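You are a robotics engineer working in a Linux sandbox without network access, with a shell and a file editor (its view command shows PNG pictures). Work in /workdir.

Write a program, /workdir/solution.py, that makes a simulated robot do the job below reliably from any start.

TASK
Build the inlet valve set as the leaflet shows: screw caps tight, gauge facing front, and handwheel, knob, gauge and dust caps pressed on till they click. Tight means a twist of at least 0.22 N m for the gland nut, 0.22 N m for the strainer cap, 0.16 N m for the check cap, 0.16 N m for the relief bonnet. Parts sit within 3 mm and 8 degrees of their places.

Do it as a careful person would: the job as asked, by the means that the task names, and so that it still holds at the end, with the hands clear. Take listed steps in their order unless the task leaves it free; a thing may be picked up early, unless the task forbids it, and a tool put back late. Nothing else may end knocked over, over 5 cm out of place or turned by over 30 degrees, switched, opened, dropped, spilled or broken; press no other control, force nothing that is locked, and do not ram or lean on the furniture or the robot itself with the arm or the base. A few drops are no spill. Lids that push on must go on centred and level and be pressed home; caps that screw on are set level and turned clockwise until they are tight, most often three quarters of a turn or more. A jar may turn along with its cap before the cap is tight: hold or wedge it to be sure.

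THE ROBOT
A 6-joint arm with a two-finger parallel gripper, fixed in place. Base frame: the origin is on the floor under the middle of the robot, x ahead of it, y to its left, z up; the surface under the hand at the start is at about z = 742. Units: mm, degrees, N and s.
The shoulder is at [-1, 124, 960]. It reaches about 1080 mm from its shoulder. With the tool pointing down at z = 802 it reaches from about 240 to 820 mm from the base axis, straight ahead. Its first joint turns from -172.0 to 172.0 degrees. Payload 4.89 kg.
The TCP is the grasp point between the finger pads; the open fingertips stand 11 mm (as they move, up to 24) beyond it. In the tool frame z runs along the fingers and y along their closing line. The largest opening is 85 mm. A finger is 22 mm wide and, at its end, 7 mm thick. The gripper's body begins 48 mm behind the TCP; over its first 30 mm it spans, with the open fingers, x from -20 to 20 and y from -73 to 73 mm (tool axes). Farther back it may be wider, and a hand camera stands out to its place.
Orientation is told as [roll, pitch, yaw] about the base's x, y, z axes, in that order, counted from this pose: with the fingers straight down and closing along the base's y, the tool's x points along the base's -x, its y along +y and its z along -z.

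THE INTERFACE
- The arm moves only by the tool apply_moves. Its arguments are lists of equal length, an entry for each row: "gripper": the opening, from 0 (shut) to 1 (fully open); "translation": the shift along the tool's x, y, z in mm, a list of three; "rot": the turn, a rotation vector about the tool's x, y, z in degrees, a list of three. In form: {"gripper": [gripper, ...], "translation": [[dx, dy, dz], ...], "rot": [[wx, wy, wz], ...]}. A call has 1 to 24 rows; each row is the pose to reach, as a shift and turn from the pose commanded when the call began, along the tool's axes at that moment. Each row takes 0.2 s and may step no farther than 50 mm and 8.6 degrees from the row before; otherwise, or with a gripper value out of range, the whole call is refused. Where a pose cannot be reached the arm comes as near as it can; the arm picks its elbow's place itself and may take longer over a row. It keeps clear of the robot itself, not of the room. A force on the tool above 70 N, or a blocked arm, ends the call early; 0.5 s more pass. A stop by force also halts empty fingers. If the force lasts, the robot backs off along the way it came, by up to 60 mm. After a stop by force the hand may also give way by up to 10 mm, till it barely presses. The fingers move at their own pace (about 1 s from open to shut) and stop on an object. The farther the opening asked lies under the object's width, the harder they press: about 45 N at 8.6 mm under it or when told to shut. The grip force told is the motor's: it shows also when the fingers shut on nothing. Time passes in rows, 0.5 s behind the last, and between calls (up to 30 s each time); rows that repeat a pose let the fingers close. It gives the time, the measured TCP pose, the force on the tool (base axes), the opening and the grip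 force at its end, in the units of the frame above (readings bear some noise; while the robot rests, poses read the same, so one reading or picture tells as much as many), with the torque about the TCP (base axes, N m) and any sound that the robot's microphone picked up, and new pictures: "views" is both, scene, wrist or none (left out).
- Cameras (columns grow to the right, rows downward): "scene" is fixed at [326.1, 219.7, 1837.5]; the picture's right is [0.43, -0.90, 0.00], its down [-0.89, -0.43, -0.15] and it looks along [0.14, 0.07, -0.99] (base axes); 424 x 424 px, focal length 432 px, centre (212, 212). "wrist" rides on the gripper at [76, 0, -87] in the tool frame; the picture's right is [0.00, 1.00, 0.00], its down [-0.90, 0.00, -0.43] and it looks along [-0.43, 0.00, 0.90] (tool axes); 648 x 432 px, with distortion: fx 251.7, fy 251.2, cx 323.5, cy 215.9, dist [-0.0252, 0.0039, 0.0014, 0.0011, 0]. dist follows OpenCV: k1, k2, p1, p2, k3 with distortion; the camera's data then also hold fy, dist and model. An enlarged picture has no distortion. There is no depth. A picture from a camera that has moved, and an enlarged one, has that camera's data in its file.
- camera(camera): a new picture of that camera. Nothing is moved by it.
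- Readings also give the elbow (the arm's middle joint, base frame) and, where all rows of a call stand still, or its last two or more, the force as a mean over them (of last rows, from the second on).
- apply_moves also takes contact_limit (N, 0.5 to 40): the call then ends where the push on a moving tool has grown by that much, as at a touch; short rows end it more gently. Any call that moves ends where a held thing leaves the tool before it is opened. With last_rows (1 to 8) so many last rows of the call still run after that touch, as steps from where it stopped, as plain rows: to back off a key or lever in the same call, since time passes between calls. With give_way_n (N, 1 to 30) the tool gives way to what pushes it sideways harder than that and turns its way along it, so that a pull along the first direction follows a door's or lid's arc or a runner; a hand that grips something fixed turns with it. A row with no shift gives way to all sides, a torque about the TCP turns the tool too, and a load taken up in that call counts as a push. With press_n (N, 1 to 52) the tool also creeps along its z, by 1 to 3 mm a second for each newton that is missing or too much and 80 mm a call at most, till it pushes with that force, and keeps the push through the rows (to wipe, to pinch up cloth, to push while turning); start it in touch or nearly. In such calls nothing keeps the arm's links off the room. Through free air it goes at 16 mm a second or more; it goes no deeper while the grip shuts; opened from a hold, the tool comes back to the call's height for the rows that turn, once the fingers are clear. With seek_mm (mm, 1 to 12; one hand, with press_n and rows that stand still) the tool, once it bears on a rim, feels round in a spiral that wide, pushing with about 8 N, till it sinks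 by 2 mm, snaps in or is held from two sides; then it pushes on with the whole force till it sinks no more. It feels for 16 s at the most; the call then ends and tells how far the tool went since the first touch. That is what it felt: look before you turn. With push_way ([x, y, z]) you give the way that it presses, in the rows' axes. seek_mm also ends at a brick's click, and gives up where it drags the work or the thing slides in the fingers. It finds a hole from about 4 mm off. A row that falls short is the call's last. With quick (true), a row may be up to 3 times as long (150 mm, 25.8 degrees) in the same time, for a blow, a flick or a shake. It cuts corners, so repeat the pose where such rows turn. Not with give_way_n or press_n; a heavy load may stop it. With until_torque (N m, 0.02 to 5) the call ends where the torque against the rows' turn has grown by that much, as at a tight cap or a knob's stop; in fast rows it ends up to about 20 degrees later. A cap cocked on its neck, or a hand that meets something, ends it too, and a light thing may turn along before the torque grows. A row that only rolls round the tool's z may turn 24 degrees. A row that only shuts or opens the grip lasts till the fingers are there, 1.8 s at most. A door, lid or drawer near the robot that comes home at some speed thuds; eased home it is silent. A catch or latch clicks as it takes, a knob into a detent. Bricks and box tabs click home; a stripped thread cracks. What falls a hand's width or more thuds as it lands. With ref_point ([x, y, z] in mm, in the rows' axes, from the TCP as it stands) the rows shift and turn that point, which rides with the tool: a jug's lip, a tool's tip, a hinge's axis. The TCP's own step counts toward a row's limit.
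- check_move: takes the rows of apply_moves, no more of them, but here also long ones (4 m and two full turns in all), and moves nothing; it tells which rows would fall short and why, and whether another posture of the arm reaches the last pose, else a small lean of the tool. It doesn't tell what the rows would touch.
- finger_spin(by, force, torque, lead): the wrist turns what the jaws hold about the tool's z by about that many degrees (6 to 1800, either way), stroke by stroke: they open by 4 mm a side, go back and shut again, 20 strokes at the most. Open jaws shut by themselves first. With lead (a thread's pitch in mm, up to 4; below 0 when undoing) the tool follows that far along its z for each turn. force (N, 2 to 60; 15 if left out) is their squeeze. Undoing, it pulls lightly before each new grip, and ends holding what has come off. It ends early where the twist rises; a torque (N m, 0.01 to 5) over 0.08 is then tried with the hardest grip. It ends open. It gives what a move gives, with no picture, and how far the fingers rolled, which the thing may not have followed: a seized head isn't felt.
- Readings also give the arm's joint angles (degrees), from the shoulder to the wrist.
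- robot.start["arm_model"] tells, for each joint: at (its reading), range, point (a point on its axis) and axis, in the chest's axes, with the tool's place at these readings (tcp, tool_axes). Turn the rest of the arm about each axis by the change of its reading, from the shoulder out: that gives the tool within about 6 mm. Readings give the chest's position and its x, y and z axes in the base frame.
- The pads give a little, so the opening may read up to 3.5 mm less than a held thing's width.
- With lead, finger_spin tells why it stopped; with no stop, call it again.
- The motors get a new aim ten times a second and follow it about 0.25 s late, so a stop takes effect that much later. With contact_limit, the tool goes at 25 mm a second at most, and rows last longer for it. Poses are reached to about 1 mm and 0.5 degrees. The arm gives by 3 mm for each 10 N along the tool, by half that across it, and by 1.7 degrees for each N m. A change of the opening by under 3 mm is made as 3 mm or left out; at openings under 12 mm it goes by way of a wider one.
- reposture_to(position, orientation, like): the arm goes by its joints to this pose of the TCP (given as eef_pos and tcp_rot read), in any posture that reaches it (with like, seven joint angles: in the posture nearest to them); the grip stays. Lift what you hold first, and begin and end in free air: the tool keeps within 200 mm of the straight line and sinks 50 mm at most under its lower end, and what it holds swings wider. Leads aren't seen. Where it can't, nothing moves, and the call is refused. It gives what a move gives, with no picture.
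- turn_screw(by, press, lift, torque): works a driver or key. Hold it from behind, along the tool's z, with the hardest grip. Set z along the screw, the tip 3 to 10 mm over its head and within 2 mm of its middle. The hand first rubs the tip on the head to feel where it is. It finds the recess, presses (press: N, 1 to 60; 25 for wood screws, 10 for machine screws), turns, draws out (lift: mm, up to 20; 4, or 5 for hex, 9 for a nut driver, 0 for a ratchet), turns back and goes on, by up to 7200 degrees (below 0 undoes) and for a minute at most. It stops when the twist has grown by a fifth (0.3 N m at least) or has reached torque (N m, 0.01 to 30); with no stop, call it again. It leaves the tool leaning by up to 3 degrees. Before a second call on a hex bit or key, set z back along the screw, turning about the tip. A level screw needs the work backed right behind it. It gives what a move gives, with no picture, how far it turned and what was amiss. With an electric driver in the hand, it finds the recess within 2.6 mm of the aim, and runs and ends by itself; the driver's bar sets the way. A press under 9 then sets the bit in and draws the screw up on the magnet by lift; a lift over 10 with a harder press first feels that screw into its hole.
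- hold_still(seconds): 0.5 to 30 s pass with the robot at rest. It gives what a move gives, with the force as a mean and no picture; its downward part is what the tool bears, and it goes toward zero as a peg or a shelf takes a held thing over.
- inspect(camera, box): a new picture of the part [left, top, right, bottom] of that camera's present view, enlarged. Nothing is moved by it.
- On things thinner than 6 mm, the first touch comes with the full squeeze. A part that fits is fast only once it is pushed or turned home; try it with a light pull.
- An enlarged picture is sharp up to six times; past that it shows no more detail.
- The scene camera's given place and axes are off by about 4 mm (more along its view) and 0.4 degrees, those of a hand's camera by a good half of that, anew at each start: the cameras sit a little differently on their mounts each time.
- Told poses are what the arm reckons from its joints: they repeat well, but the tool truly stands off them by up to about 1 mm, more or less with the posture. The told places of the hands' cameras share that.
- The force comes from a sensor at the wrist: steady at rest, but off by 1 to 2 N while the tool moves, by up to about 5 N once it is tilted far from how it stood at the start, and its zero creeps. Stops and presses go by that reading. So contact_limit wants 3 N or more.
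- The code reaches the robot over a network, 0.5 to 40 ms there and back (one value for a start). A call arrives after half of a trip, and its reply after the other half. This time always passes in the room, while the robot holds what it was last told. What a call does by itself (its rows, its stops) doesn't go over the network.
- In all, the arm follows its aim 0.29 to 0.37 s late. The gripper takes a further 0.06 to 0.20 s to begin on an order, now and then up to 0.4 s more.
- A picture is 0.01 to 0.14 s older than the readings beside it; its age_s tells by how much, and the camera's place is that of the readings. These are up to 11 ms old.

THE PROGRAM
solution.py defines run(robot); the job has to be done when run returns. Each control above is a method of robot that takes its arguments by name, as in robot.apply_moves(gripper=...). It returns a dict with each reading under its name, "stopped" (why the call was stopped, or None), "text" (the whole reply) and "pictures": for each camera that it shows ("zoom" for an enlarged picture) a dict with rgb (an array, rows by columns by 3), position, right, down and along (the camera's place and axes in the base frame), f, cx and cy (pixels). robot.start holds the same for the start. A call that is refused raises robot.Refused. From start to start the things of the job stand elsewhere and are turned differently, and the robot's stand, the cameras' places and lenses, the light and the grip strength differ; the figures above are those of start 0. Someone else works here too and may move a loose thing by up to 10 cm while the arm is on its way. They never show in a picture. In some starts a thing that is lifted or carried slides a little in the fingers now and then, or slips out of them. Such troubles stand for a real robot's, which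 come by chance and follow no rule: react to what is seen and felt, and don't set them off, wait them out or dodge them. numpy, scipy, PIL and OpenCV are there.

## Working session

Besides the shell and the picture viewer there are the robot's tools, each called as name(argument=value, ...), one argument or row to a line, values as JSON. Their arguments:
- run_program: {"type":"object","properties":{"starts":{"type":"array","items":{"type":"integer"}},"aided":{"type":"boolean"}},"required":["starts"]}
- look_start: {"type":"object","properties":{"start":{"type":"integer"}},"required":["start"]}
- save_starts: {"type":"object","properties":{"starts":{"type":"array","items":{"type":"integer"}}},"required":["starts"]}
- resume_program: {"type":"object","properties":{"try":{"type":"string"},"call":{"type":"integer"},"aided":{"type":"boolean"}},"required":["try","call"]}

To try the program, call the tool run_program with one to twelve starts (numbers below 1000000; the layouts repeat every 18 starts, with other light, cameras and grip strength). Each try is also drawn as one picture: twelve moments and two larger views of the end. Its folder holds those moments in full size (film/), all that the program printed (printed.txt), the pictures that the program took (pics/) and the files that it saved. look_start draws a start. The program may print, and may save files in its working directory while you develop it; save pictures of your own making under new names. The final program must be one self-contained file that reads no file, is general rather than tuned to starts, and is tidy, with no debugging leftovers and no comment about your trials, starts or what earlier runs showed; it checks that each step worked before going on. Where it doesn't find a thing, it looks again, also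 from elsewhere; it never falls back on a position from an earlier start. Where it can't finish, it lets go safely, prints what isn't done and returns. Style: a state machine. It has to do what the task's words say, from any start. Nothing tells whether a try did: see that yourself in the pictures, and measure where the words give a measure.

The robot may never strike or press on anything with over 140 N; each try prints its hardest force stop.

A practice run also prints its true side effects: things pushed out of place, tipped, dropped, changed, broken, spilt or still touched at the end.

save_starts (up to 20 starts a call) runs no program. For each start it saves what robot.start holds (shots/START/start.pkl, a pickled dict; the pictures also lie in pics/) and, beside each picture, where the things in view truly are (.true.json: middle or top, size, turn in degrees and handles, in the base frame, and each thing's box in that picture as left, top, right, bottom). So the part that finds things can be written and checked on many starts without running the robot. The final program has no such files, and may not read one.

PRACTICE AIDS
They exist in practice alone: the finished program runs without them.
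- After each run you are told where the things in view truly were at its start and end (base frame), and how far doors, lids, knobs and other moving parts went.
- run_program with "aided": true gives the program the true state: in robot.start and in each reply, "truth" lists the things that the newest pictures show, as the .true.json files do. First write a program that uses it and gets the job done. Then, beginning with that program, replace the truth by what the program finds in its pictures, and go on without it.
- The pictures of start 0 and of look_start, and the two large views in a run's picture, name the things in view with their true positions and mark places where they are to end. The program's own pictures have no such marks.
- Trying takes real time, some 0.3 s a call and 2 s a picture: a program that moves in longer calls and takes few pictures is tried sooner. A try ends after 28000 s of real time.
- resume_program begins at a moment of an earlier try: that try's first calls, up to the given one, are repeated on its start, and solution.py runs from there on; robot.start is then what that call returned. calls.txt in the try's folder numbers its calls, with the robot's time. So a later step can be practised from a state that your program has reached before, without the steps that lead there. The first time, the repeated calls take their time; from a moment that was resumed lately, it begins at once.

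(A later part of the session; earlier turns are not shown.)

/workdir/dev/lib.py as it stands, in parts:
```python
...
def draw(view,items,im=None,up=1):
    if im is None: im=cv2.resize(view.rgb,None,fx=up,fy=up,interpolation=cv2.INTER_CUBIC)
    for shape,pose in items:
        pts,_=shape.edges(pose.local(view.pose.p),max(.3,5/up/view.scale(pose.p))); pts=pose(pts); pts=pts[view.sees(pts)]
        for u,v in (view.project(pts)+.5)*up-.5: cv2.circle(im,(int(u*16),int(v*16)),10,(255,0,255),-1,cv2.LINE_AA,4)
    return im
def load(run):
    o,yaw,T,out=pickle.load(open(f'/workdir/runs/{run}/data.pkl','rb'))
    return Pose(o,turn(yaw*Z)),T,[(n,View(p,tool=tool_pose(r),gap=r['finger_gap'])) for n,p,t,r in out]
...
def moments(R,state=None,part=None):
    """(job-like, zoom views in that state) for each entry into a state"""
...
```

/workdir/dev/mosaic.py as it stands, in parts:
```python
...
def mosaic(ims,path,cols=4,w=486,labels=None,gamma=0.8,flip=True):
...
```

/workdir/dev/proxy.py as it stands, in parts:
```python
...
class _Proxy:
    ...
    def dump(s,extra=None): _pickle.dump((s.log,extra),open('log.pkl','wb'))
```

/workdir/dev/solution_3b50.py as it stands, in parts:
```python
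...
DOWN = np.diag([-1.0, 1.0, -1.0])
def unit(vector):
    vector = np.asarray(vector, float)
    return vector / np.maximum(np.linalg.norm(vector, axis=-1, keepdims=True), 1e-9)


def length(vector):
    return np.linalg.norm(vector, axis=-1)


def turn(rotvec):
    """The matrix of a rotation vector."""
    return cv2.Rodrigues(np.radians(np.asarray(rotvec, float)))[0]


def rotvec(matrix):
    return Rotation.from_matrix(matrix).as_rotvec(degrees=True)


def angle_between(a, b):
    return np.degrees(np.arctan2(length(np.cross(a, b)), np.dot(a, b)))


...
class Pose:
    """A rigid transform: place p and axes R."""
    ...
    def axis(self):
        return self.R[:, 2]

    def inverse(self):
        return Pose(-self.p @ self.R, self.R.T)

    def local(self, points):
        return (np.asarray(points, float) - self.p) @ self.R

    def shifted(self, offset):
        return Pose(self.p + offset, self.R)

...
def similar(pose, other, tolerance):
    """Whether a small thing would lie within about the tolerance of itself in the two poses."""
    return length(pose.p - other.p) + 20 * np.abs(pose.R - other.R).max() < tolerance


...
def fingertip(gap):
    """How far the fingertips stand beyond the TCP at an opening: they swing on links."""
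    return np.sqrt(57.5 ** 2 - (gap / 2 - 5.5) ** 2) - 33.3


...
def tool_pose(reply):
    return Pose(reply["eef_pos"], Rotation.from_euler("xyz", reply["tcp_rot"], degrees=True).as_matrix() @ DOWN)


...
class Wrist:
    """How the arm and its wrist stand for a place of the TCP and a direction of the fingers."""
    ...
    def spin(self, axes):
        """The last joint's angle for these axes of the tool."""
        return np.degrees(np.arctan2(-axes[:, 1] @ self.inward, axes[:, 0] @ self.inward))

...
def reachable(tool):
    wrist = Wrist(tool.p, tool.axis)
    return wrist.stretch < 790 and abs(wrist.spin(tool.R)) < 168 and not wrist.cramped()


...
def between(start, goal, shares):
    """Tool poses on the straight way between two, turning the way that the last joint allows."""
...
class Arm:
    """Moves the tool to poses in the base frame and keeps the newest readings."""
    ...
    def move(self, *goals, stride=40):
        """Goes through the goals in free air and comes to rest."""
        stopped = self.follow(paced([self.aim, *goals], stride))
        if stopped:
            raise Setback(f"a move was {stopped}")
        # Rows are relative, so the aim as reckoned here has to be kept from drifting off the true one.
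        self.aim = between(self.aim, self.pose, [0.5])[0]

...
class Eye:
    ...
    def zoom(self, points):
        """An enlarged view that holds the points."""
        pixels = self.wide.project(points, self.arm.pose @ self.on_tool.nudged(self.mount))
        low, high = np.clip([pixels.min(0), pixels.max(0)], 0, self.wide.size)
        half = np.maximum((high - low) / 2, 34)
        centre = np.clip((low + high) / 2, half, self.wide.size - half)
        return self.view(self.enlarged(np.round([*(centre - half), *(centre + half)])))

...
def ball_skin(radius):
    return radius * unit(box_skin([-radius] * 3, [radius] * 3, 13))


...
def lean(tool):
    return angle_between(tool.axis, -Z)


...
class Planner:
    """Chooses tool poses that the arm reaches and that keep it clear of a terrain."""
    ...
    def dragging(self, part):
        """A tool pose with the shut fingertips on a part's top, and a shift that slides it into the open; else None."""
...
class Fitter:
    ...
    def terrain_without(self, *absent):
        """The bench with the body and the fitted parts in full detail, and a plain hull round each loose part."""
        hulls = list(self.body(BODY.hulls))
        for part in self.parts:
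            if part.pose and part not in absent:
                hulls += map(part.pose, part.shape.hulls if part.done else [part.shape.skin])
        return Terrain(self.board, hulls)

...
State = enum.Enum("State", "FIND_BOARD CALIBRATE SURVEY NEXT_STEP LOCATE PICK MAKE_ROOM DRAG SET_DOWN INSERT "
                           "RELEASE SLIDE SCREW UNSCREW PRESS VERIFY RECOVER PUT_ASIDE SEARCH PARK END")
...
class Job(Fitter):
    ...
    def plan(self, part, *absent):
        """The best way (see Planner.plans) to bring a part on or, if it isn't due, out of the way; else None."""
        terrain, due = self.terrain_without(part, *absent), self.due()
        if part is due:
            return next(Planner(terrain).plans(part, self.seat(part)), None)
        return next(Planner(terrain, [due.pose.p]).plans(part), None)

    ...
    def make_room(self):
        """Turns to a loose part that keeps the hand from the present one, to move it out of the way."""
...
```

View /tmp/v/y.png

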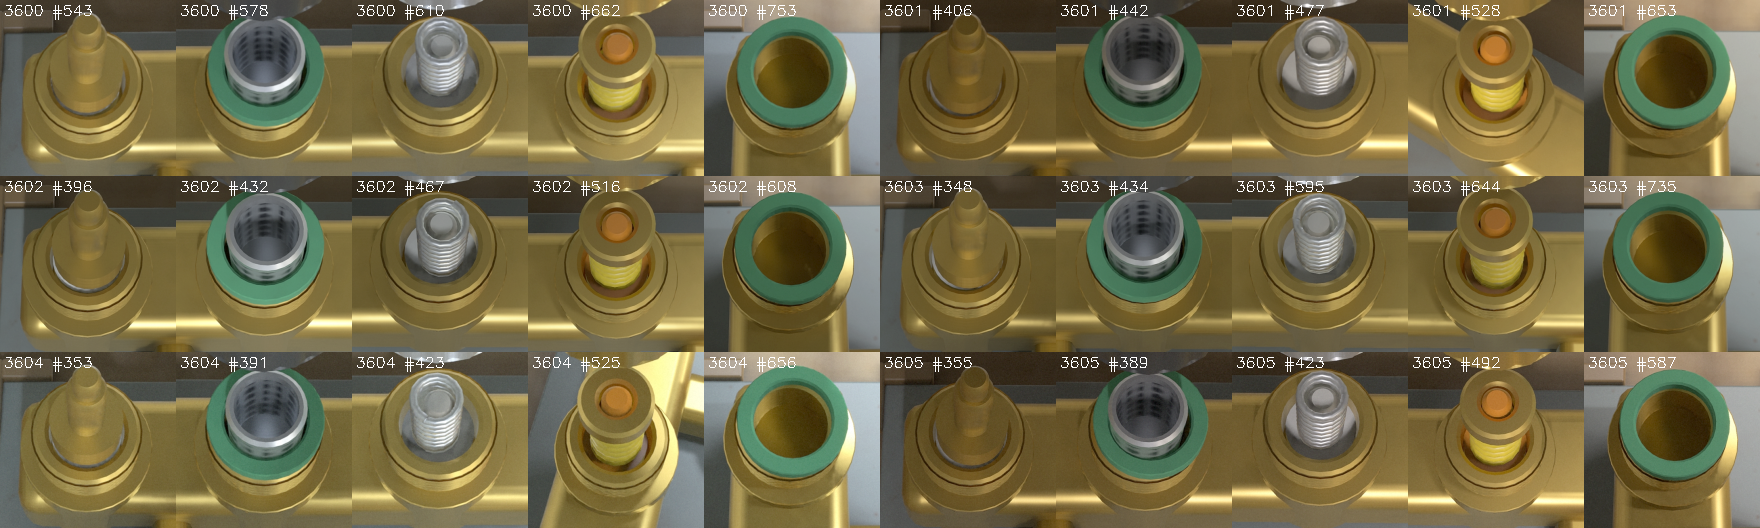

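View /workdir/runs/044_start3603/film.png

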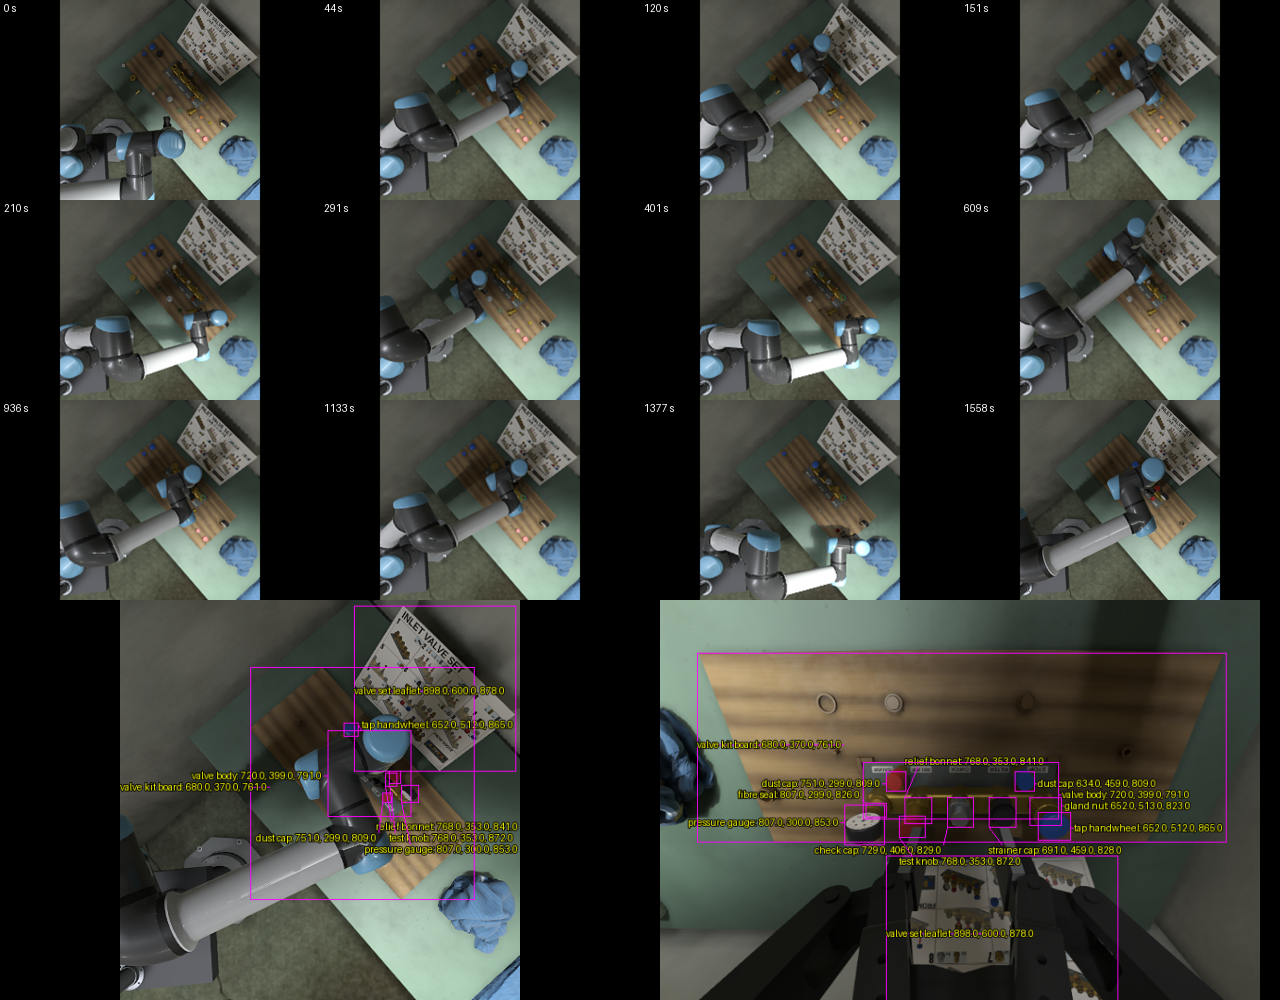

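```bash
cd /workdir; grep -v "s inspect$\|s apply_moves$\|s camera$" runs/044_start3603/calls.txt | cut -c1-200 | head -40; cat > /tmp/t4.py <<'E'
from dev.lib import *
import re
fs=sorted(glob.glob('/workdir/runs/044_start3603/pics/*zoom.json'),key=lambda x:int(x.split('/')[-1].split('_')[0]))
last=None
for f in fs:
    n=int(f.split('/')[-1].split('_')[0])
    if 440<n<600:
        p=json.load(open(f)); q=np.round(p['position'])
        if last is None or length(q-last)>1: print(n,q,np.round(p['along'],2))
        last=q
E
./py /tmp/t4.py
```

```text
17 44.4 s hold_still
319 578.4 s finger_spin
320 602.4 s finger_spin
342 637.5 s hold_still
400 796.1 s finger_spin
401 819.1 s finger_spin
423 856.2 s hold_still
495 971.0 s hold_still
498 976.3 s hold_still
554 1132.9 s finger_spin
602 1306.2 s finger_spin
447 [ 756.  410. 1007.] [-0.12  0.41 -0.9 ]
449 [ 660.  382. 1008.] [-0.12  0.41 -0.9 ]
451 [ 646.  407. 1002.] [ 0.35  0.25 -0.9 ]
453 [ 706.  326. 1002.] [ 0.35  0.25 -0.9 ]
455 [580. 234. 997.] [ 0.35  0.25 -0.9 ]
458 [521. 315. 997.] [ 0.35  0.25 -0.9 ]
460 [543. 269. 919.] [ 0.35  0.25 -0.9 ]
469 [ 796.  356. 1013.] [-0.12  0.41 -0.9 ]
471 [ 699.  329. 1013.] [-0.12  0.41 -0.9 ]
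473 [661. 300. 984.] [-0.12  0.41 -0.9 ]
475 [757. 328. 983.] [-0.12  0.41 -0.9 ]
477 [ 652.   13. 1173.] [ 0.35  0.25 -0.9 ]
484 [ 478.  234. 1174.] [ 0.35  0.25 -0.9 ]
491 [ 320.  465. 1174.] [ 0.35  0.25 -0.9 ]
499 [ 660.  433. 1173.] [-0.22  0.37 -0.9 ]
507 [ 723.  345. 1173.] [ 0.28 -0.33 -0.9 ]
515 [703. 298. 997.] [-0.12  0.41 -0.9 ]
517 [606. 269. 996.] [-0.12  0.41 -0.9 ]
519 [ 646.  407. 1002.] [ 0.35  0.25 -0.9 ]
521 [ 705.  326. 1001.] [ 0.34  0.25 -0.9 ]
524 [702. 297. 996.] [-0.12  0.41 -0.9 ]
526 [606. 269. 997.] [-0.12  0.41 -0.9 ]
528 [568. 248. 845.] [ 0.54  0.77 -0.34]
534 [605. 349. 905.] [ 0.45 -0.45 -0.77]
546 [ 679.   52. 1173.] [ 0.35  0.25 -0.9 ]
554 [ 507.  273. 1173.] [ 0.35  0.25 -0.9 ]
561 [ 349.  504. 1174.] [ 0.35  0.26 -0.9 ]
568 [ 688.  474. 1174.] [-0.23  0.37 -0.9 ]
576 [ 732.  391. 1174.] [ 0.29 -0.32 -0.9 ]
583 [623. 229. 998.] [ 0.35  0.25 -0.9 ]
585 [563. 309. 997.] [ 0.35  0.25 -0.9 ]
587 [585. 262. 918.] [ 0.35  0.25 -0.9 ]
594 [685. 372. 995.] [ 0.34  0.25 -0.9 ]
```

```bash
cd /workdir; sed -n 478,503p runs/044_start3603/calls.txt; cat > solution.py <<'E'
def run(robot):
    print(robot.start["text"])
    print({k: v for k, v in robot.start.items() if k not in ("pictures", "text", "arm_model")})
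    raise SystemError("probe only")
E
```

```text
478 936.0 s apply_moves
479 936.0 s inspect
480 937.8 s apply_moves
481 937.9 s inspect
482 945.5 s apply_moves
483 945.5 s inspect
484 947.0 s apply_moves
485 950.3 s apply_moves
486 951.9 s apply_moves
487 953.5 s apply_moves
488 959.1 s apply_moves
489 959.1 s inspect
490 961.5 s apply_moves
491 963.4 s apply_moves
492 965.1 s apply_moves
493 967.3 s apply_moves
494 968.5 s apply_moves
495 971.0 s hold_still
496 972.3 s apply_moves
497 973.8 s apply_moves
498 976.3 s hold_still
499 977.7 s apply_moves
500 982.8 s apply_moves
501 982.8 s inspect
502 982.8 s inspect
503 982.9 s inspect
```

resume_program(
  try="044_start3603",
  call=494,
)

```text
start 3603: the program crashed; ended at 969 s after 0 calls; force stops 0; side effects: none; picture: runs/045_start3603/film.png
truly, at the start (base frame, mm): seat bush middle [315.0, 572.0, 754.0], turned -70.0 degrees; tap spindle middle [397.0, 382.0, 754.0], turned -71.0 degrees; strainer basket middle [767.0, 465.0, 775.0], turned 133.0 degrees; fibre seal middle [545.0, 395.0, 769.0], turned -54.0 degrees; fibre seal middle [663.0, 234.0, 769.0], turned -54.0 degrees; check poppet middle [499.0, 359.0, 775.0], turned 123.0 degrees; check spring middle [708.0, 559.0, 772.0], turned 99.0 degrees; relief piston middle [800.0, 177.0, 784.0], turned 61.0 degrees; relief spring middle [847.0, 136.0, 774.0], turned 95.0 degrees; spring collar middle [846.0, 237.0, 771.0], turned -54.0 degrees; gland nut middle [371.0, 478.0, 760.0], turned -70.0 degrees; tap handwheel middle [521.0, 681.0, 765.0], turned -54.0 degrees; strainer cap middle [562.0, 625.0, 776.0], turned -54.0 degrees; check cap middle [604.0, 314.0, 777.0], turned -54.0 degrees; relief bonnet middle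 [745.0, 219.0, 775.0], turned 22.0 degrees; test knob middle [807.0, 36.0, 766.0], turned -54.0 degrees
truly, at the end (base frame, mm): fibre seal middle [807.0, 299.0, 826.0], turned -53.0 degrees; check poppet middle [729.0, 406.0, 823.0], turned 122.0 degrees; check spring middle [730.0, 406.0, 830.0], turned 126.0 degrees; relief piston middle [769.0, 353.0, 831.0], turned 61.0 degrees; relief spring middle [768.0, 352.0, 832.0], turned 139.0 degrees; spring collar middle [769.0, 353.0, 852.0], turned -99.0 degrees; gland nut middle [651.0, 513.0, 823.0], turned -77.0 degrees; tap handwheel middle [521.0, 681.0, 765.0], turned -54.0 degrees; strainer cap middle [690.0, 459.0, 828.0], turned -73.0 degrees; check cap middle [646.0, 308.0, 777.0], turned 27.0 degrees; relief bonnet middle [745.0, 219.0, 775.0], turned 22.0 degrees; test knob middle [807.0, 36.0, 766.0], turned -54.0 degrees; pressure gauge middle [928.0, 124.0, 800.0], turned -54.0 degrees; dust cap middle [460.0, 637.0, 767.0], turned -54.0 degrees; dust cap middle [766.0, 92.0, 767.0], turned -54.0 degrees; valve kit board middle [680.0, 370.0, 761.0], turned -54.0 degrees
time: 968.5
eef_pos: [636.6, 317.7, 842.2]
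tcp_rot: [0.1, 65.0, 135.1]
ft_force: [-4.2, 0.9, 0.5]
ft_torque: [-0.1, -0.19, 0.37]
finger_gap: 52.1
grasp_force: 0.1
joint angles: [36.1, 47.9, 0.0, 99.9, 166.4, 153.6, -110.5]
elbow: [310.9, 191.0, 1245.0]
out of reach, approached as far as the arm can: row 2 (row 2: the arm would meet the robot's body; short by 8.0 mm and 0.0 degrees)
joints allow a turn about the tool's z of: [150.0, -10.0]
chest position: [-0.0, -0.0, 960.1]
chest axes: [[1.0, 0.0, 0.0], [0.0, 1.0, 0.0], [0.0, 0.0, 1.0]]
{'stopped': None, 'time': 968.5, 'eef_pos': [636.6, 317.7, 842.2], 'tcp_rot': [0.1, 65.0, 135.1], 'ft_force': [-4.2, 0.9, 0.5], 'ft_torque': [-0.1, -0.19, 0.37], 'finger_gap': 52.1, 'grasp_force': 0.1, 'joint angles': [36.1, 47.9, 0.0, 99.9, 166.4, 153.6, -110.5], 'elbow': [310.9, 191.0, 1245.0], 'out of reach, approached as far as the arm can': "row 2 (row 2: the arm would meet the robot's body; short by 8.0 mm and 0.0 degrees)", "joints allow a turn about the tool's z of": [150.0, -10.0], 'chest position': [-0.0, -0.0, 960.1], 'chest axes': [[1.0, 0.0, 0.0], [0.0, 1.0, 0.0], [0.0, 0.0, 1.0]]}
Traceback (most recent call last):
  File "solution.py", line 4, in run
    raise SystemError("probe only")
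SystemError: probe only
```

```bash
cd /workdir; cp solution.py dev/probe_start.py; ./build final; md5sum solution.py
```

```text
3b50e548a0b1d191e8ebd84ae9e92005  solution.py
```

```bash
cd /workdir; cat > dev/hook_reach.py <<'E'

def run(robot):
    import pickle
    arm = Arm(robot); rng = np.random.default_rng(1); out = []
    home = Pose([520, 250, 1000], turn(26 * Z) @ DOWN); arm.move(home)
    while len(out) < 900:
        r, b = rng.uniform(330, 950), rng.uniform(0, 50)
        p = Wrist.SHOULDER * [1, 1, 0] + turn(b * Z) @ [r, 0, rng.uniform(755, 930)]
        R = turn(rng.uniform(0, 360) * Z) @ turn(rng.choice([rng.uniform(25, 68), rng.uniform(55, 68)]) * Y) @ DOWN @ turn(rng.uniform(-28, 28) * Z)
        tool = Pose(p, R)
        if not reachable(tool): continue
        steps = [arm.aim.inverse() @ q for q in between(arm.aim, tool, np.linspace(0, 1, 9)[1:])]
        try:
            rep = robot.check_move(gripper=[0.5] * 8, translation=[s.p.tolist() for s in steps], rot=[rotvec(s.R).tolist() for s in steps])
            out.append((p, R, rep["text"]))
        except robot.Refused as e:
            out.append((p, R, "refused " + str(e)))
    pickle.dump(out, open("reach.pkl", "wb"))
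    print(out[0][2]); print(sum("meet" in o[2] for o in out))
E
cat src/*.py dev/hook_reach.py > solution.py
```

```text
(no output)
```

resume_program(
  try="044_start3603",
  call=20,
)

```text
start 3603: the program ran to its end; ended at 67 s after 901 calls; force stops 0; side effects: none; picture: runs/046_start3603/film.png
truly, at the start (base frame, mm): seat bush middle [315.0, 572.0, 754.0], turned -70.0 degrees; tap spindle middle [397.0, 382.0, 754.0], turned -71.0 degrees; strainer basket middle [767.0, 465.0, 775.0], turned 133.0 degrees; fibre seal middle [545.0, 395.0, 769.0], turned -54.0 degrees; fibre seal middle [663.0, 234.0, 769.0], turned -54.0 degrees; check poppet middle [499.0, 359.0, 775.0], turned 123.0 degrees; check spring middle [708.0, 559.0, 772.0], turned 99.0 degrees; relief piston middle [800.0, 177.0, 784.0], turned 61.0 degrees; relief spring middle [847.0, 136.0, 774.0], turned 95.0 degrees; spring collar middle [846.0, 237.0, 771.0], turned -54.0 degrees; gland nut middle [371.0, 478.0, 760.0], turned -70.0 degrees; tap handwheel middle [521.0, 681.0, 765.0], turned -54.0 degrees; strainer cap middle [562.0, 625.0, 776.0], turned -54.0 degrees; check cap middle [604.0, 314.0, 777.0], turned -54.0 degrees; relief bonnet middle [745.0, 219.0, 775.0], turned 22.0 degrees; test knob middle [807.0, 36.0, 766.0], turned -54.0 degrees
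truly, at the end (base frame, mm): seat bush middle [315.0, 572.0, 754.0], turned -70.0 degrees; tap spindle middle [397.0, 382.0, 754.0], turned -71.0 degrees; strainer basket middle [767.0, 465.0, 775.0], turned 133.0 degrees; fibre seal middle [545.0, 395.0, 769.0], turned -54.0 degrees; fibre seal middle [663.0, 234.0, 769.0], turned -54.0 degrees; check poppet middle [499.0, 359.0, 775.0], turned 123.0 degrees; relief piston middle [800.0, 177.0, 784.0], turned 61.0 degrees; relief spring middle [847.0, 136.0, 774.0], turned 95.0 degrees; spring collar middle [846.0, 237.0, 771.0], turned -54.0 degrees; gland nut middle [371.0, 478.0, 760.0], turned -70.0 degrees; tap handwheel middle [521.0, 681.0, 765.0], turned -54.0 degrees; strainer cap middle [562.0, 625.0, 776.0], turned -54.0 degrees; check cap middle [604.0, 314.0, 777.0], turned -54.0 degrees; relief bonnet middle [745.0, 219.0, 775.0], turned 22.0 degrees; test knob middle [807.0, 36.0, 766.0], turned -54.0 degrees; pressure gauge middle [928.0, 124.0, 800.0], turned -54.0 degrees
every row is in reach
1
```

```bash
cd /workdir; ./build final; md5sum solution.py; ls runs/046*
```

```text
3b50e548a0b1d191e8ebd84ae9e92005  solution.py
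calls.txt
film
film.png
pics
printed.txt
reach.pkl
solution.py
```

```bash
cd /workdir; cat > /tmp/t5.py <<'E'
from dev.lib import *
import collections,re
O=pickle.load(open('runs/046_start3603/reach.pkl','rb'))
print(collections.Counter(re.sub(r'[\d.]+','#',o[2])[:150] for o in O))
def elbow(w):
    span=w.housings[2]-w.SHOULDER; u=unit(span)
    c=(425**2+w.stretch**2-392**2)/(2*425*w.stretch)
    up=unit(Z-u*u[2]); return w.SHOULDER+425*(c*u+np.sqrt(1-c*c)*up)
def gap(tool):
    w=Wrist(tool.p,tool.axis); e=elbow(w)
    line=np.linspace(e,w.housings[2],80)
    return length(line-tool([76,0,-87])).min(), length(line[:,None]-tool(np.linspace(-150*Z,-50*Z,11))).min(), length(line[:,None]-tool(np.linspace(-50*Z,20*Z,11))).min()
t=tool_pose({'eef_pos':[636.6,317.7,842.2],'tcp_rot':[0.1,65,135.1]}); print('case',gap(t),elbow(Wrist(t.p,t.axis)),reachable(t))
for dz in(-60,-40,-20,20,40,80): print(dz,np.round(gap(t.shifted(dz*Z))))
G=sorted([(gap(Pose(p,R)),lean(Pose(p,R)),p,txt) for p,R,txt in O],key=lambda x:x[0][0])
for g in G[:14]: print(np.round(g[0]),round(g[1]),g[2],g[3][:200])
for g in G[14:]:
    if 'every' not in g[3]: print('  ',np.round(g[0]),round(g[1]),g[2],g[3][:200])
E
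./py /tmp/t5.py
```

```text
Counter({'every row is in reach': 882, 'would fall short: row # (row #: joint # at its end (# is at the shoulder); short by # mm and # degrees; another posture of the arm reaches the last po': 17, "would fall short: row # (row #: the arm would meet the robot's body; short by # mm and # degrees; no clear posture reaches the last pose from here; it": 1})
case (np.float64(131.78511205206408), np.float64(116.47242715537814), np.float64(136.92760583348038)) [ 315.03  185.76 1244.74] True
-60 [132. 116. 137.]
-40 [132. 116. 137.]
-20 [132. 116. 137.]
20 [132. 116. 137.]
40 [132. 116. 137.]
80 [132. 116. 137.]
[ 58. 119. 141.] 64 [465.34 152.88 857.36] every row is in reach
[ 58. 119. 141.] 65 [400.9  374.96 869.96] every row is in reach
[ 59. 121. 142.] 65 [414.33  33.54 845.79] every row is in reach
[ 61. 117. 138.] 67 [357.09 304.85 811.11] every row is in reach
[ 61. 122. 144.] 67 [492.46 130.98 908.78] every row is in reach
[ 63. 121. 143.] 68 [337.48 220.01 797.  ] every row is in reach
[ 64. 121. 144.] 67 [642.1  488.16 904.86] every row is in reach
[ 64. 124. 147.] 63 [423.67 311.16 756.69] every row is in reach
[ 66. 114. 134.] 67 [881.39 191.92 920.55] every row is in reach
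[ 67. 118. 138.] 68 [431.57 240.12 832.01] every row is in reach
[ 68. 126. 151.] 58 [511.   133.26 795.07] every row is in reach
[ 68. 119. 140.] 65 [790.14  84.46 853.68] every row is in reach
[ 70. 127. 152.] 66 [333.03 263.18 806.75] every row is in reach
[ 71. 129. 154.] 68 [481.57 130.53 842.24] every row is in reach
   [134. 112. 144.] 62 [283.27 256.92 757.12] would fall short: row 8 (row 8: the arm would meet the robot's body; short by 28.0 mm and 18.0 degrees; no clear posture reaches the last pose from here; it does with the tool turned by [6.0, -6.0, 12
   [263. 177. 233.] 57 [994.12  52.32 848.47] would fall short: row 8 (row 8: joint 6 at its end (1 is at the shoulder); short by 4.0 mm and 19.0 degrees; another posture of the arm reaches the last pose)
   [264. 179. 237.] 43 [549.22 248.37 916.11] would fall short: row 8 (row 8: joint 6 at its end (1 is at the shoulder); short by 2.0 mm and 14.0 degrees; another posture of the arm reaches the last pose)
   [277. 187. 249.] 29 [954.72  48.77 825.94] would fall short: row 8 (row 8: joint 6 at its end (1 is at the shoulder); short by 5.0 mm and 24.0 degrees; another posture of the arm reaches the last pose)
   [294. 206. 285.] 58 [558.6  105.21 866.74] would fall short: row 8 (row 8: joint 6 at its end (1 is at the shoulder); short by 3.0 mm and 24.0 degrees; another posture of the arm reaches the last pose)
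   [296. 205. 277.] 37 [598.87  95.77 921.5 ] would fall short: row 8 (row 8: joint 6 at its end (1 is at the shoulder); short by 3.0 mm and 18.0 degrees; another posture of the arm reaches the last pose)
   [296. 204. 276.] 63 [935.97 125.06 929.05] would fall short: row 8 (row 8: joint 6 at its end (1 is at the shoulder); short by 5.0 mm and 25.0 degrees; another posture of the arm reaches the last pose)
   [297. 201. 271.] 26 [533.96  21.83 769.44] would fall short: row 8 (row 8: joint 6 at its end (1 is at the shoulder); short by 4.0 mm and 32.0 degrees; another posture of the arm reaches the last pose)
   [301. 209. 283.] 28 [935.52 217.15 902.91] would fall short: row 8 (row 8: joint 6 at its end (1 is at the shoulder); short by 4.0 mm and 21.0 degrees; another posture of the arm reaches the last pose)
   [304. 212. 288.] 44 [869.99  68.24 904.88] would fall short: row 8 (row 8: joint 6 at its end (1 is at the shoulder); short by 3.0 mm and 20.0 degrees; another posture of the arm reaches the last pose)
   [311. 213. 289.] 29 [582.77  40.85 823.67] would fall short: row 8 (row 8: joint 6 at its end (1 is at the shoulder); short by 5.0 mm and 41.0 degrees; another posture of the arm reaches the last pose)
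   [316. 222. 303.] 65 [730.55  16.13 886.86] would fall short: row 8 (row 8: joint 6 at its end (1 is at the shoulder); short by 4.0 mm and 32.0 degrees; another posture of the arm reaches the last pose)
   [321. 223. 304.] 35 [674.02   0.06 824.95] would fall short: row 8 (row 8: joint 6 at its end (1 is at the shoulder); short by 6.0 mm and 42.0 degrees; another posture of the arm reaches the last pose)
   [324. 229. 314.] 55 [532.45  86.08 910.05] would fall short: row 8 (row 8: joint 6 at its end (1 is at the shoulder); short by 3.0 mm and 21.0 degrees; another posture of the arm reaches the last pose)
   [324. 230. 315.] 52 [689.38 124.43 897.08] would fall short: row 8 (row 8: joint 6 at its end (1 is at the shoulder); short by 3.0 mm and 19.0 degrees; another posture of the arm reaches the last pose)
   [326. 229. 313.] 44 [537.53  90.23 918.13] would fall short: row 8 (row 8: joint 6 at its end (1 is at the shoulder); short by 4.0 mm and 35.0 degrees; another posture of the arm reaches the last pose)
   [327. 230. 316.] 48 [573.8   77.91 853.39] would fall short: row 8 (row 8: joint 6 at its end (1 is at the shoulder); short by 4.0 mm and 32.0 degrees; another posture of the arm reaches the last pose)
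   [328. 234. 321.] 67 [827.44  63.89 850.42] would fall short: row 8 (row 8: joint 6 at its end (1 is at the shoulder); short by 4.0 mm and 21.0 degrees; another posture of the arm reaches the last pose)
```

```bash
cd /workdir; cat dev/t_same.py; cat >> /tmp/t5.py <<'E'
home = Pose([520, 250, 1000], turn(26 * Z) @ DOWN)
def flips(t):
    r=np.array([rotvec((home.inverse()@q).R) for q in between(home,t,np.linspace(0,1,9))]); return length(np.diff(r,axis=0)).max()>200
print('joint 6 cases with wrapped rotation vector:',sum(flips(Pose(p,R)) for p,R,t in O if 'joint 6' in t))
print('share excluded',np.mean([g[0][0]<85 or g[0][1]<122 for g in G]))
import os
worst=[]
for d in sorted(glob.glob('runs/0[23]*')):
    if not os.path.exists(d+'/log.pkl'): continue
    R=Run(os.path.basename(d))
    T=[(l[0],tool_pose(l[3]),l[3]) for l in R.log if l[1]=='apply_moves' and isinstance(l[3],dict) and 'eef_pos' in l[3]]
    T=[(gap(t),n,lean(t),length(np.array(r['ft_force']))) for n,t,r in T if lean(t)>30]
    if T: worst.append((min(x[0][0] for x in T),min(x[0][1] for x in T),d,min(T)[3]))
print(len(worst))
for w in sorted(worst)[:8]: print('cam %.0f grip %.0f %s force %.1f'%w)
for w in sorted(worst,key=lambda w:w[1])[:8]: print('   cam %.0f grip %.0f %s force %.1f'%w)
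E
./py /tmp/t5.py | tail -20
```

```text
from dev.lib import *
import os
from multiprocessing import Pool
cv2.setNumThreads(1)
def one(run):
    R=Run(run); M=list(moments(R)); n=bad=0; aside=''
    for j,k in zip(M,M[1:]):
        if j.state=='PICK' and k.state in('INSERT','SET_DOWN'):
            plan=j.plan(j.part); n+=1
            if not similar(plan[3],k.destination,.01) or not similar(plan[0].tool.inverse(),k.held,3): bad+=1; print(run,j.part.name,'differs')
            if lean(plan[0].tool)<1 and j.part.pose.axis[2]>.7 and abs(plan[0].tool.p[2]-hold_from_above(j.part).tool.p[2])>.1: print(run,j.part.name,'raised')
    j=next(m for m in M if m.state=='PICK')
    for p in j.parts[1:]:
        if p.stands and p.pose:
            q=j.plan(p); aside+='X' if not q else 'u' if q[3].axis[2]>.7 else 'l'
    print(run,n,'plans',bad,'differ; aside:',aside,flush=True)
Pool(2).map(one,sorted(os.path.basename(d) for d in glob.glob('runs/032*')),1)
   [328. 234. 321.] 67 [827.44  63.89 850.42] would fall short: row 8 (row 8: joint 6 at its end (1 is at the shoulder); short by 4.0 mm and 21.0 degrees; another posture of the arm reaches the last pose)
joint 6 cases with wrapped rotation vector: 17
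share excluded 0.09333333333333334
38
cam 59 grip 116 runs/023_start7 force 2.1
cam 62 grip 120 runs/024_start7 force 0.8
cam 66 grip 120 runs/027_start0 force 3.6
cam 67 grip 125 runs/024_start9 force 3.3
cam 69 grip 119 runs/024_start17 force 2.7
cam 74 grip 128 runs/023_start17 force 1.8
cam 81 grip 129 runs/024_start16 force 2.9
cam 82 grip 133 runs/032_start2009 force 2.2
   cam 59 grip 116 runs/023_start7 force 2.1
   cam 69 grip 119 runs/024_start17 force 2.7
   cam 62 grip 120 runs/024_start7 force 0.8
   cam 100 grip 120 runs/024_start1 force 3.3
   cam 66 grip 120 runs/027_start0 force 3.6
   cam 67 grip 125 runs/024_start9 force 3.3
   cam 95 grip 127 runs/022_start209 force 3.0
   cam 74 grip 128 runs/023_start17 force 1.8
```

```bash
cd /workdir; rm -rf /tmp/src_3b50; cp -r src /tmp/src_3b50; cat > /tmp/e.py <<'E'
from dev.edit import sub, span
span('f_','''        self.stretch = length(self.housings[2] - self.SHOULDER)''','''    def spin(self''',
'''        span = self.housings[2] - self.SHOULDER
        self.stretch = length(span)
        cosine = (self.UPPER_ARM ** 2 + self.stretch ** 2 - self.FOREARM ** 2) / (2 * self.UPPER_ARM * self.stretch)
        self.backward = np.degrees(np.arccos(min(cosine, 1))) - angle_between(span, Z)
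        self.elbow = self.SHOULDER + turn(-self.backward * side) @ Z * self.UPPER_ARM

    def cramped(self):
        """Whether the arm would fold up too tightly, or lean back toward the robot's mast."""
        return self.radius < 265 or self.stretch < 160 or self.backward > 14

    def from_forearm(self, points):
        """The least distance of some points from the forearm's axis."""
        return length(np.linspace(self.elbow, self.housings[2], 40)[:, None] - points).min()

''')
span('f_','''def reachable(tool):''','''def uncramped''',
'''def reachable(tool):
    """Whether the arm gets to a tool pose, and keeps the gripper and the camera clear of its own forearm there."""
    wrist = Wrist(tool.p, tool.axis)
    return (wrist.stretch < 790 and abs(wrist.spin(tool.R)) < 168 and not wrist.cramped()
            and wrist.from_forearm(tool(np.linspace(-150 * Z, -50 * Z, 11))) > 122
            and wrist.from_forearm(tool(CAMERA_ON_TOOL)) > 80)


''')
sub('f_','''the robot


class Setback''','''the robot

CAMERA_ON_TOOL = np.array([76.0, 0, -87])


class Setback''')
sub('g_','[76, 0, -87] + ball_skin(33)','CAMERA_ON_TOOL + ball_skin(33)')
E
./py /tmp/e.py; cat > dev/t_reach.py <<'E'
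from dev.lib import *
import os
from multiprocessing import Pool
cv2.setNumThreads(1)
G=reachable.__globals__; new=reachable
def old(tool):
    wrist = Wrist(tool.p, tool.axis)
    return wrist.stretch < 790 and abs(wrist.spin(tool.R)) < 168 and not wrist.cramped()
def one(run):
    R=Run(run); out=[]; n=0
    try: M=list(moments(R,'PICK'))
    except Exception as e: return 0,[run+' unreadable']
    for j in M:
        if j.part.pose.axis[2]>.9: continue
        for p in j.parts: p.fumbles=p.fumbles if isinstance(p.fumbles,list) else []
        G['reachable']=old; a=j.plan(j.part); G['reachable']=new; t=time.time(); b=j.plan(j.part); t=time.time()-t; n+=1
        d=lambda q:q and 'take %.0f put %.0f up %.1f'%(lean(q[1]),lean(q[3]@q[0].tool),q[3].axis[2])
        if not a or not b or not similar(a[1],b[1],.1) or not similar(a[3]@a[0].tool,b[3]@b[0].tool,.1) or d(a)!=d(b): out.append(f'{run} {j.part.name}: {d(a)} -> {d(b)} ({t:.1f}s)')
    return n,out
t=tool_pose({'eef_pos':[636.6,317.7,842.2],'tcp_rot':[0.1,65,135.1]}); print(Wrist(t.p,t.axis).elbow,reachable(t))
O=Pool(2).map(one,sorted(os.path.basename(d) for d in glob.glob('runs/0[23]*') if os.path.exists(d+'/log.pkl')),1)
print(sum(o[0] for o in O),'plans'); print('\n'.join(sum([o[1] for o in O],[])))
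E
timeout 560 ./py dev/t_reach.py
```

```text
[ 315.03  185.76 1244.74] False
126 plans
021_start108 tap spindle: take 8 put 5 up 0.0 -> take 8 put 5 up 0.0 (2.0s)
021_start111 relief bonnet: take 35 put 65 up 1.0 -> take 35 put 65 up 1.0 (1.7s)
021_start118 relief bonnet: take 2 put 5 up 0.0 -> take 2 put 5 up 0.0 (4.2s)
022_start203 relief bonnet: take 14 put 20 up 0.0 -> take 14 put 20 up 0.0 (5.1s)
023_start16 check cap: take 0 put 5 up 0.0 -> take 0 put 5 up 0.0 (3.0s)
023_start17 check cap: take 11 put 10 up 0.0 -> take 11 put 10 up 0.0 (2.7s)
023_start17 check cap: take 60 put 50 up 1.0 -> take 55 put 55 up 1.0 (1.4s)
023_start7 check cap: take 45 put 65 up 1.0 -> take 45 put 65 up 1.0 (1.4s)
024_start1 seat bush: take 25 put 65 up 1.0 -> take 25 put 65 up 1.0 (0.9s)
024_start1 check poppet: None -> None (3.0s)
024_start1 check poppet: None -> None (3.3s)
024_start1 check poppet: None -> None (3.0s)
024_start1 check poppet: None -> None (3.0s)
024_start1 check cap: take 60 put 50 up 1.0 -> take 45 put 65 up 1.0 (1.3s)
024_start15 seat bush: None -> None (2.1s)
024_start15 seat bush: None -> None (2.4s)
024_start15 seat bush: None -> None (2.3s)
024_start15 seat bush: None -> None (2.2s)
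024_start16 check poppet: None -> None (3.0s)
024_start16 check poppet: None -> None (3.3s)
024_start16 check poppet: None -> None (3.1s)
024_start16 check poppet: None -> None (3.1s)
024_start17 check spring: take 25 put 65 up 1.0 -> take 25 put 65 up 1.0 (1.1s)
024_start7 check cap: take 46 put 65 up 1.0 -> take 46 put 65 up 1.0 (1.5s)
024_start9 check cap: take 47 put 65 up 1.0 -> take 47 put 65 up 1.0 (1.8s)
027_start0 tap spindle: take 40 put 65 up 1.0 -> take 40 put 65 up 1.0 (0.5s)
038_start1828 relief bonnet: take 1 put 5 up 0.0 -> take 1 put 5 up 0.0 (4.8s)
```

```bash
cd /workdir; cat > /tmp/t6.py <<'E'
from dev.lib import *
ims=[];L=[]
for run,name in (('024_start1','check poppet'),('024_start15','seat bush'),('024_start16','check poppet')):
    R=Run(run); M=list(moments(R,None,name)); k,j=[(a,b) for a,b in zip(M,M[1:]) if b.state=='PICK'][-1]
    p=j.part; print(run,j.n,j.board.local(p.pose(p.shape.middle)),p.pose.axis@j.board.R,[m.n for m in M if m.state=='PICK'])
    p.setbacks=1; s=j.make_room(); print('  ',s,j.part.name)
    if s is State.DRAG:
        q=Planner(j.terrain_without(p)).dragging(p); print('  ',q and (j.board.local(q[0](fingertip(0)*Z)),lean(q[0]),q[1]@j.board.R))
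    for v in k.get()[:2]: ims.append(draw(v,[(p.shape,p.pose)])); L.append(run)
mosaic(ims,'/tmp/v/a.png',3,420,L)
E
./py /tmp/t6.py
```

```text
024_start1 242 [ 49.49 126.32  13.19] [ 0.92  0.28 -0.28] [193, 212, 222, 232, 242]
   State.DRAG check poppet
   (array([ 37.67, 120.14,  26.8 ]), np.float64(0.0), array([ -0., -45.,   0.]))
024_start15 109 [-127.04  119.35   15.65] [0.98 0.18 0.  ] [58, 79, 89, 99, 109]
   State.DRAG seat bush
   (array([-130.42,  114.7 ,   25.61]), np.float64(0.0), array([-26.45, -36.41,   0.  ]))
024_start16 374 [-72.   121.4   13.55] [-0.93 -0.28 -0.25] [288, 344, 354, 364, 374]
   State.DRAG check poppet
   (array([-68.9 , 118.12,  33.19]), np.float64(40.0), array([ 42.8 , -13.91,   0.  ]))
```

View /tmp/v/a.png

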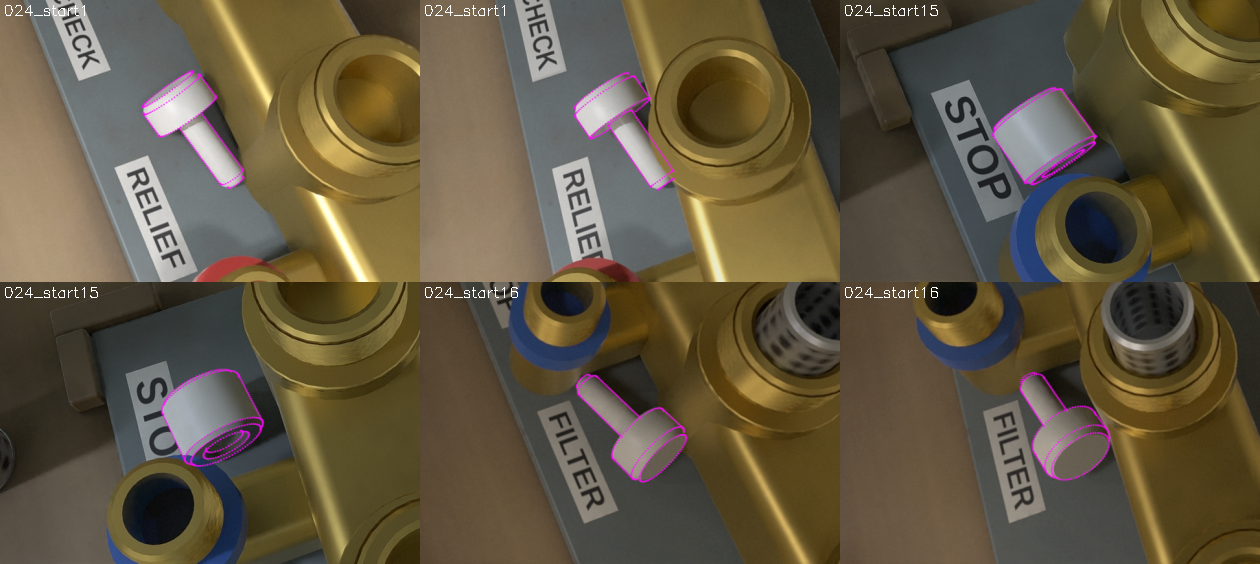

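```bash
cd /workdir; cat dev/trace.py; ./py -c "
from dev.lib import *
R=Run('024_start1'); n=[n for n in R.notes if n[0]=='state' and n[2]=='PICK' and n[3]=='check poppet'][1]; print(n[4]['job'].keys(), n[4]['parts'][2])
"; ./build resume=024_start1:PICK:"check poppet":1 stop=LOCATE:"relief piston"
```

```text
import traceback as _tb, base64 as _b64, zlib as _zlib, builtins as _bi
np.set_printoptions(precision=1,suppress=True,linewidth=250)
def _freeze(x):
    if isinstance(x,Pose): return ('Pose',x.p.tolist(),x.R.tolist())
    if isinstance(x,np.ndarray): return ('arr',x.tolist())
    if isinstance(x,Part): return ('Part',x.name)
    if isinstance(x,list): return [_freeze(y) for y in x]
    if isinstance(x,np.generic): return x.item()
    return x
def _melt(x,job):
    if isinstance(x,tuple) and x and x[0]=='Pose': return Pose(*x[1:])
    if isinstance(x,tuple) and x and x[0]=='arr': return np.array(x[1])
    if isinstance(x,tuple) and x and x[0]=='Part': return next(p for p in job.parts if p.name==x[1])
    if isinstance(x,list): return [_melt(y,job) for y in x]
    return x
_STATIC=('name','shape','hues','site','seat','tip','onto','torque','clicks','snug','reversible','shade','stands')
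def _snap(job):
    return dict(job={k:_freeze(v) for k,v in vars(job).items() if k not in('robot','arm','eye','parts','terrain','views') and not callable(v) or isinstance(v,Pose)},
                parts=[{k:_freeze(v) for k,v in vars(p).items() if k not in _STATIC} for p in job.parts],
                arm={k:_freeze(getattr(job.arm,k)) for k in('aim','opening','clicked','pose','gap','force')},mount=job.eye.mount.tolist())
def _restore(job,s):
    for k,v in s['job'].items(): setattr(job,k,_melt(v,job))
    for p,d in zip(job.parts,s['parts']):
        for k,v in d.items(): setattr(p,k,_melt(v,job))
    for k,v in s['arm'].items(): setattr(job.arm,k,_melt(v,job))
    job.eye.mount=np.array(s['mount']); job.terrain=job.terrain_without()
_RESUME=None; _STOP=None; _HOOK=None
class _Halt(Exception): pass
def run(robot):
    r=_Proxy(robot); notes=[]; f=open('trace.txt','w',buffering=1); G=globals(); said=[]
    def log(*a,**k): _bi.print(*a,file=f)
    def say(*a,**k):
        log(*a)
        if not str(a[0]).startswith('   #'): said.append(' '.join(map(str,a)))
    G['print']=say; G['log']=log
    if 'eef_pos' not in r.start or _RESUME or 'wrist' not in r.start['pictures']: r.start=dict(r.hold_still(seconds=.5)); r.start['pictures']=r.camera(camera='wrist')['pictures']
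    job=Job(r); r.verbose=True; state=State.FIND_BOARD
    if _RESUME:
        name,s=_pickle.loads(_zlib.decompress(_b64.b64decode(_RESUME))); _restore(job,s); state=State[name]; r.frame=job.body
    L=lambda pose:pose and '%s ax%s'%(job.body.local(pose.p),np.degrees(np.arcsin(np.clip(pose.axis@job.body.R,-1,1))))
    def wrapm(obj,name,after):
        old=getattr(obj,name)
        def new(*a,**k):
            o=old(*a,**k); after(o,*a); return o
        setattr(obj,name,new)
    def viewed(v,*a): v.n=r.n
    wrapm(Eye,'view',viewed)
    def pano(v,*a):
        d=dict(v.__dict__); d['rgb']=cv2.imencode('.png',np.uint8(v.rgb+.5))[1]; d['blurred']={}
        for k in('told','pose','tool'): d[k]=(d[k].p,d[k].R)
        notes.append(('pano',r.n,d))
    wrapm(Eye,'panorama',pano)
    wrapm(Finder,'sort_out',lambda o,*a:log('  survey','; '.join('%s %s'%(p.name,L(q)) for p,q in o.items())))
    wrapm(Finder,'candidates',lambda o,F,p,sp,*e:(e or cur[0]=='SEARCH') and log('  cands',[v.n for v in F.views],' | '.join('%.2f %s'%(s,L(q)) for s,q in o[:3])))
    wrapm(Finder,'presence',lambda o,F,p,q:log('  presence %.2f'%o,[v.n for v in F.views],L(q)))
    cur=[None]
    olds=Arm.settle
    def news(s,*g):
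        n=r.n; olds(s,*g); notes.append(('settle',n,r.n,g[-1].p))
    Arm.settle=news
    wrapm(Finder,'mark',lambda o,F,p,q,v:cur[0]=='PICK' and log('  mark %.2f'%o))
    oldfit=G['fit']
    def newfit(shape,views,pose,*a,**k):
        o=oldfit(shape,views,pose,*a,**k); who=_tb.extract_stack(limit=2)[0].name
        if who not in('refine','attempt','on_site'):
            R=views[0].tool.R if who=='measure_load' else job.body.R
            log('  fit',who,[v.n for v in views],'d',np.round((o[0].p-(job.arm.pose@job.held if who=='measure_load' else pose).p)@R,2).tolist(),'rot',rotvec(o[0].R@(job.arm.pose@job.held if who=='measure_load' else pose).R.T)@R,'%.2f'%o[1])
        return o
    G['fit']=newfit
    for st in State:
        if st is State.END: continue
        def make(st,old):
            def new():
                notes.append(('state',r.n,st.name,job.part.name,_snap(job))); cur[0]=st.name
                if job.body: r.frame=job.body
                log('==',st.name,job.part.name,'#%d t=%.0f'%(r.n,r.last['time']),L(job.part.pose) or '')
                if _STOP and (st.name,job.part.name)==_STOP: raise _Halt
                if _HOOK:
                    o=_HOOK(job,st)
                    if o: return o
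                return old()
            return new
        setattr(job,st.name.lower(),make(st,getattr(job,st.name.lower())))
    try: job.run(state)
    except _Halt: pass
    except Exception: say(_tb.format_exc()[-900:])
    finally:
        r.dump(notes); _bi.print('\n'.join(said))
dict_keys(['board', 'body', 'cast', 'load', 'held', 'part', 'destination', 'checked', 'last_seen', 'calibrated', 'surveys', 'attempts']) {'pose': ('Pose', [682.4184100636138, 247.27000238136148, 763.2426800150577], [[0.5887906171194628, 0.22415035058829602, 0.7765836912549902], [0.8082855987781061, -0.16328092873353017, -0.5656975597612507], [0.0, 0.9607788292021527, -0.27731577913443756]]), 'fastened': False, 'done': False, 'setbacks': 1, 'misses': [], 'fumbles': []}
call 212
```

resume_program(
  try="024_start1",
  call=212,
)

```text
start 1: the program ran to its end; ended at 792 s after 141 calls; force stops 0; side effects: none; picture: runs/047_start1/film.png
truly, at the start (base frame, mm): seat bush middle [492.0, 191.0, 753.0], turned -60.0 degrees; tap spindle middle [451.0, 299.0, 771.0], turned 68.0 degrees; strainer basket middle [463.0, 362.0, 762.0], turned -48.0 degrees; fibre seal middle [505.0, 282.0, 757.0], turned -53.0 degrees; fibre seal middle [624.0, 122.0, 757.0], turned -53.0 degrees; check poppet middle [458.0, 254.0, 762.0], turned -116.0 degrees; check spring middle [654.0, 473.0, 759.0], turned -77.0 degrees; relief piston middle [593.0, 158.0, 771.0], turned -129.0 degrees; relief spring middle [553.0, 124.0, 762.0], turned -80.0 degrees; spring collar middle [807.0, 127.0, 758.0], turned -53.0 degrees; gland nut middle [319.0, 465.0, 759.0], turned -95.0 degrees; tap handwheel middle [478.0, 568.0, 752.0], turned -53.0 degrees; strainer cap middle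 [520.0, 512.0, 764.0], turned -53.0 degrees; check cap middle [539.0, 219.0, 764.0], turned -130.0 degrees; relief bonnet middle [596.0, -139.0, 751.0], turned -70.0 degrees; test knob middle [771.0, -74.0, 753.0], turned -53.0 degrees
truly, at the end (base frame, mm): seat bush middle [609.0, 400.0, 801.0], turned -158.0 degrees; tap spindle middle [451.0, 299.0, 771.0], turned 68.0 degrees; fibre seal middle [505.0, 282.0, 757.0], turned -53.0 degrees; fibre seal middle [624.0, 122.0, 757.0], turned -53.0 degrees; relief piston middle [593.0, 158.0, 771.0], turned -129.0 degrees; relief spring middle [553.0, 124.0, 762.0], turned -80.0 degrees; spring collar middle [807.0, 127.0, 758.0], turned -53.0 degrees; gland nut middle [319.0, 465.0, 759.0], turned -95.0 degrees; tap handwheel middle [478.0, 568.0, 752.0], turned -53.0 degrees; strainer cap middle [649.0, 347.0, 815.0], turned -50.0 degrees; check cap middle [689.0, 295.0, 816.0], turned -131.0 degrees; relief bonnet middle [596.0, -139.0, 751.0], turned -70.0 degrees; test knob middle [771.0, -74.0, 753.0], turned -53.0 degrees; pressure gauge middle [891.0, 15.0, 788.0], turned -53.0 degrees; dust cap middle [420.0, 507.0, 754.0], turned 84.0 degrees; dust cap middle [723.0, -12.0, 754.0], turned 171.0 degrees
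check poppet: it lies in a nook
The valve set is built.
```

```bash
cd /workdir; ./build resume=024_start15:PICK:"seat bush":1 stop=LOCATE:"strainer basket"
```

```text
call 79
```

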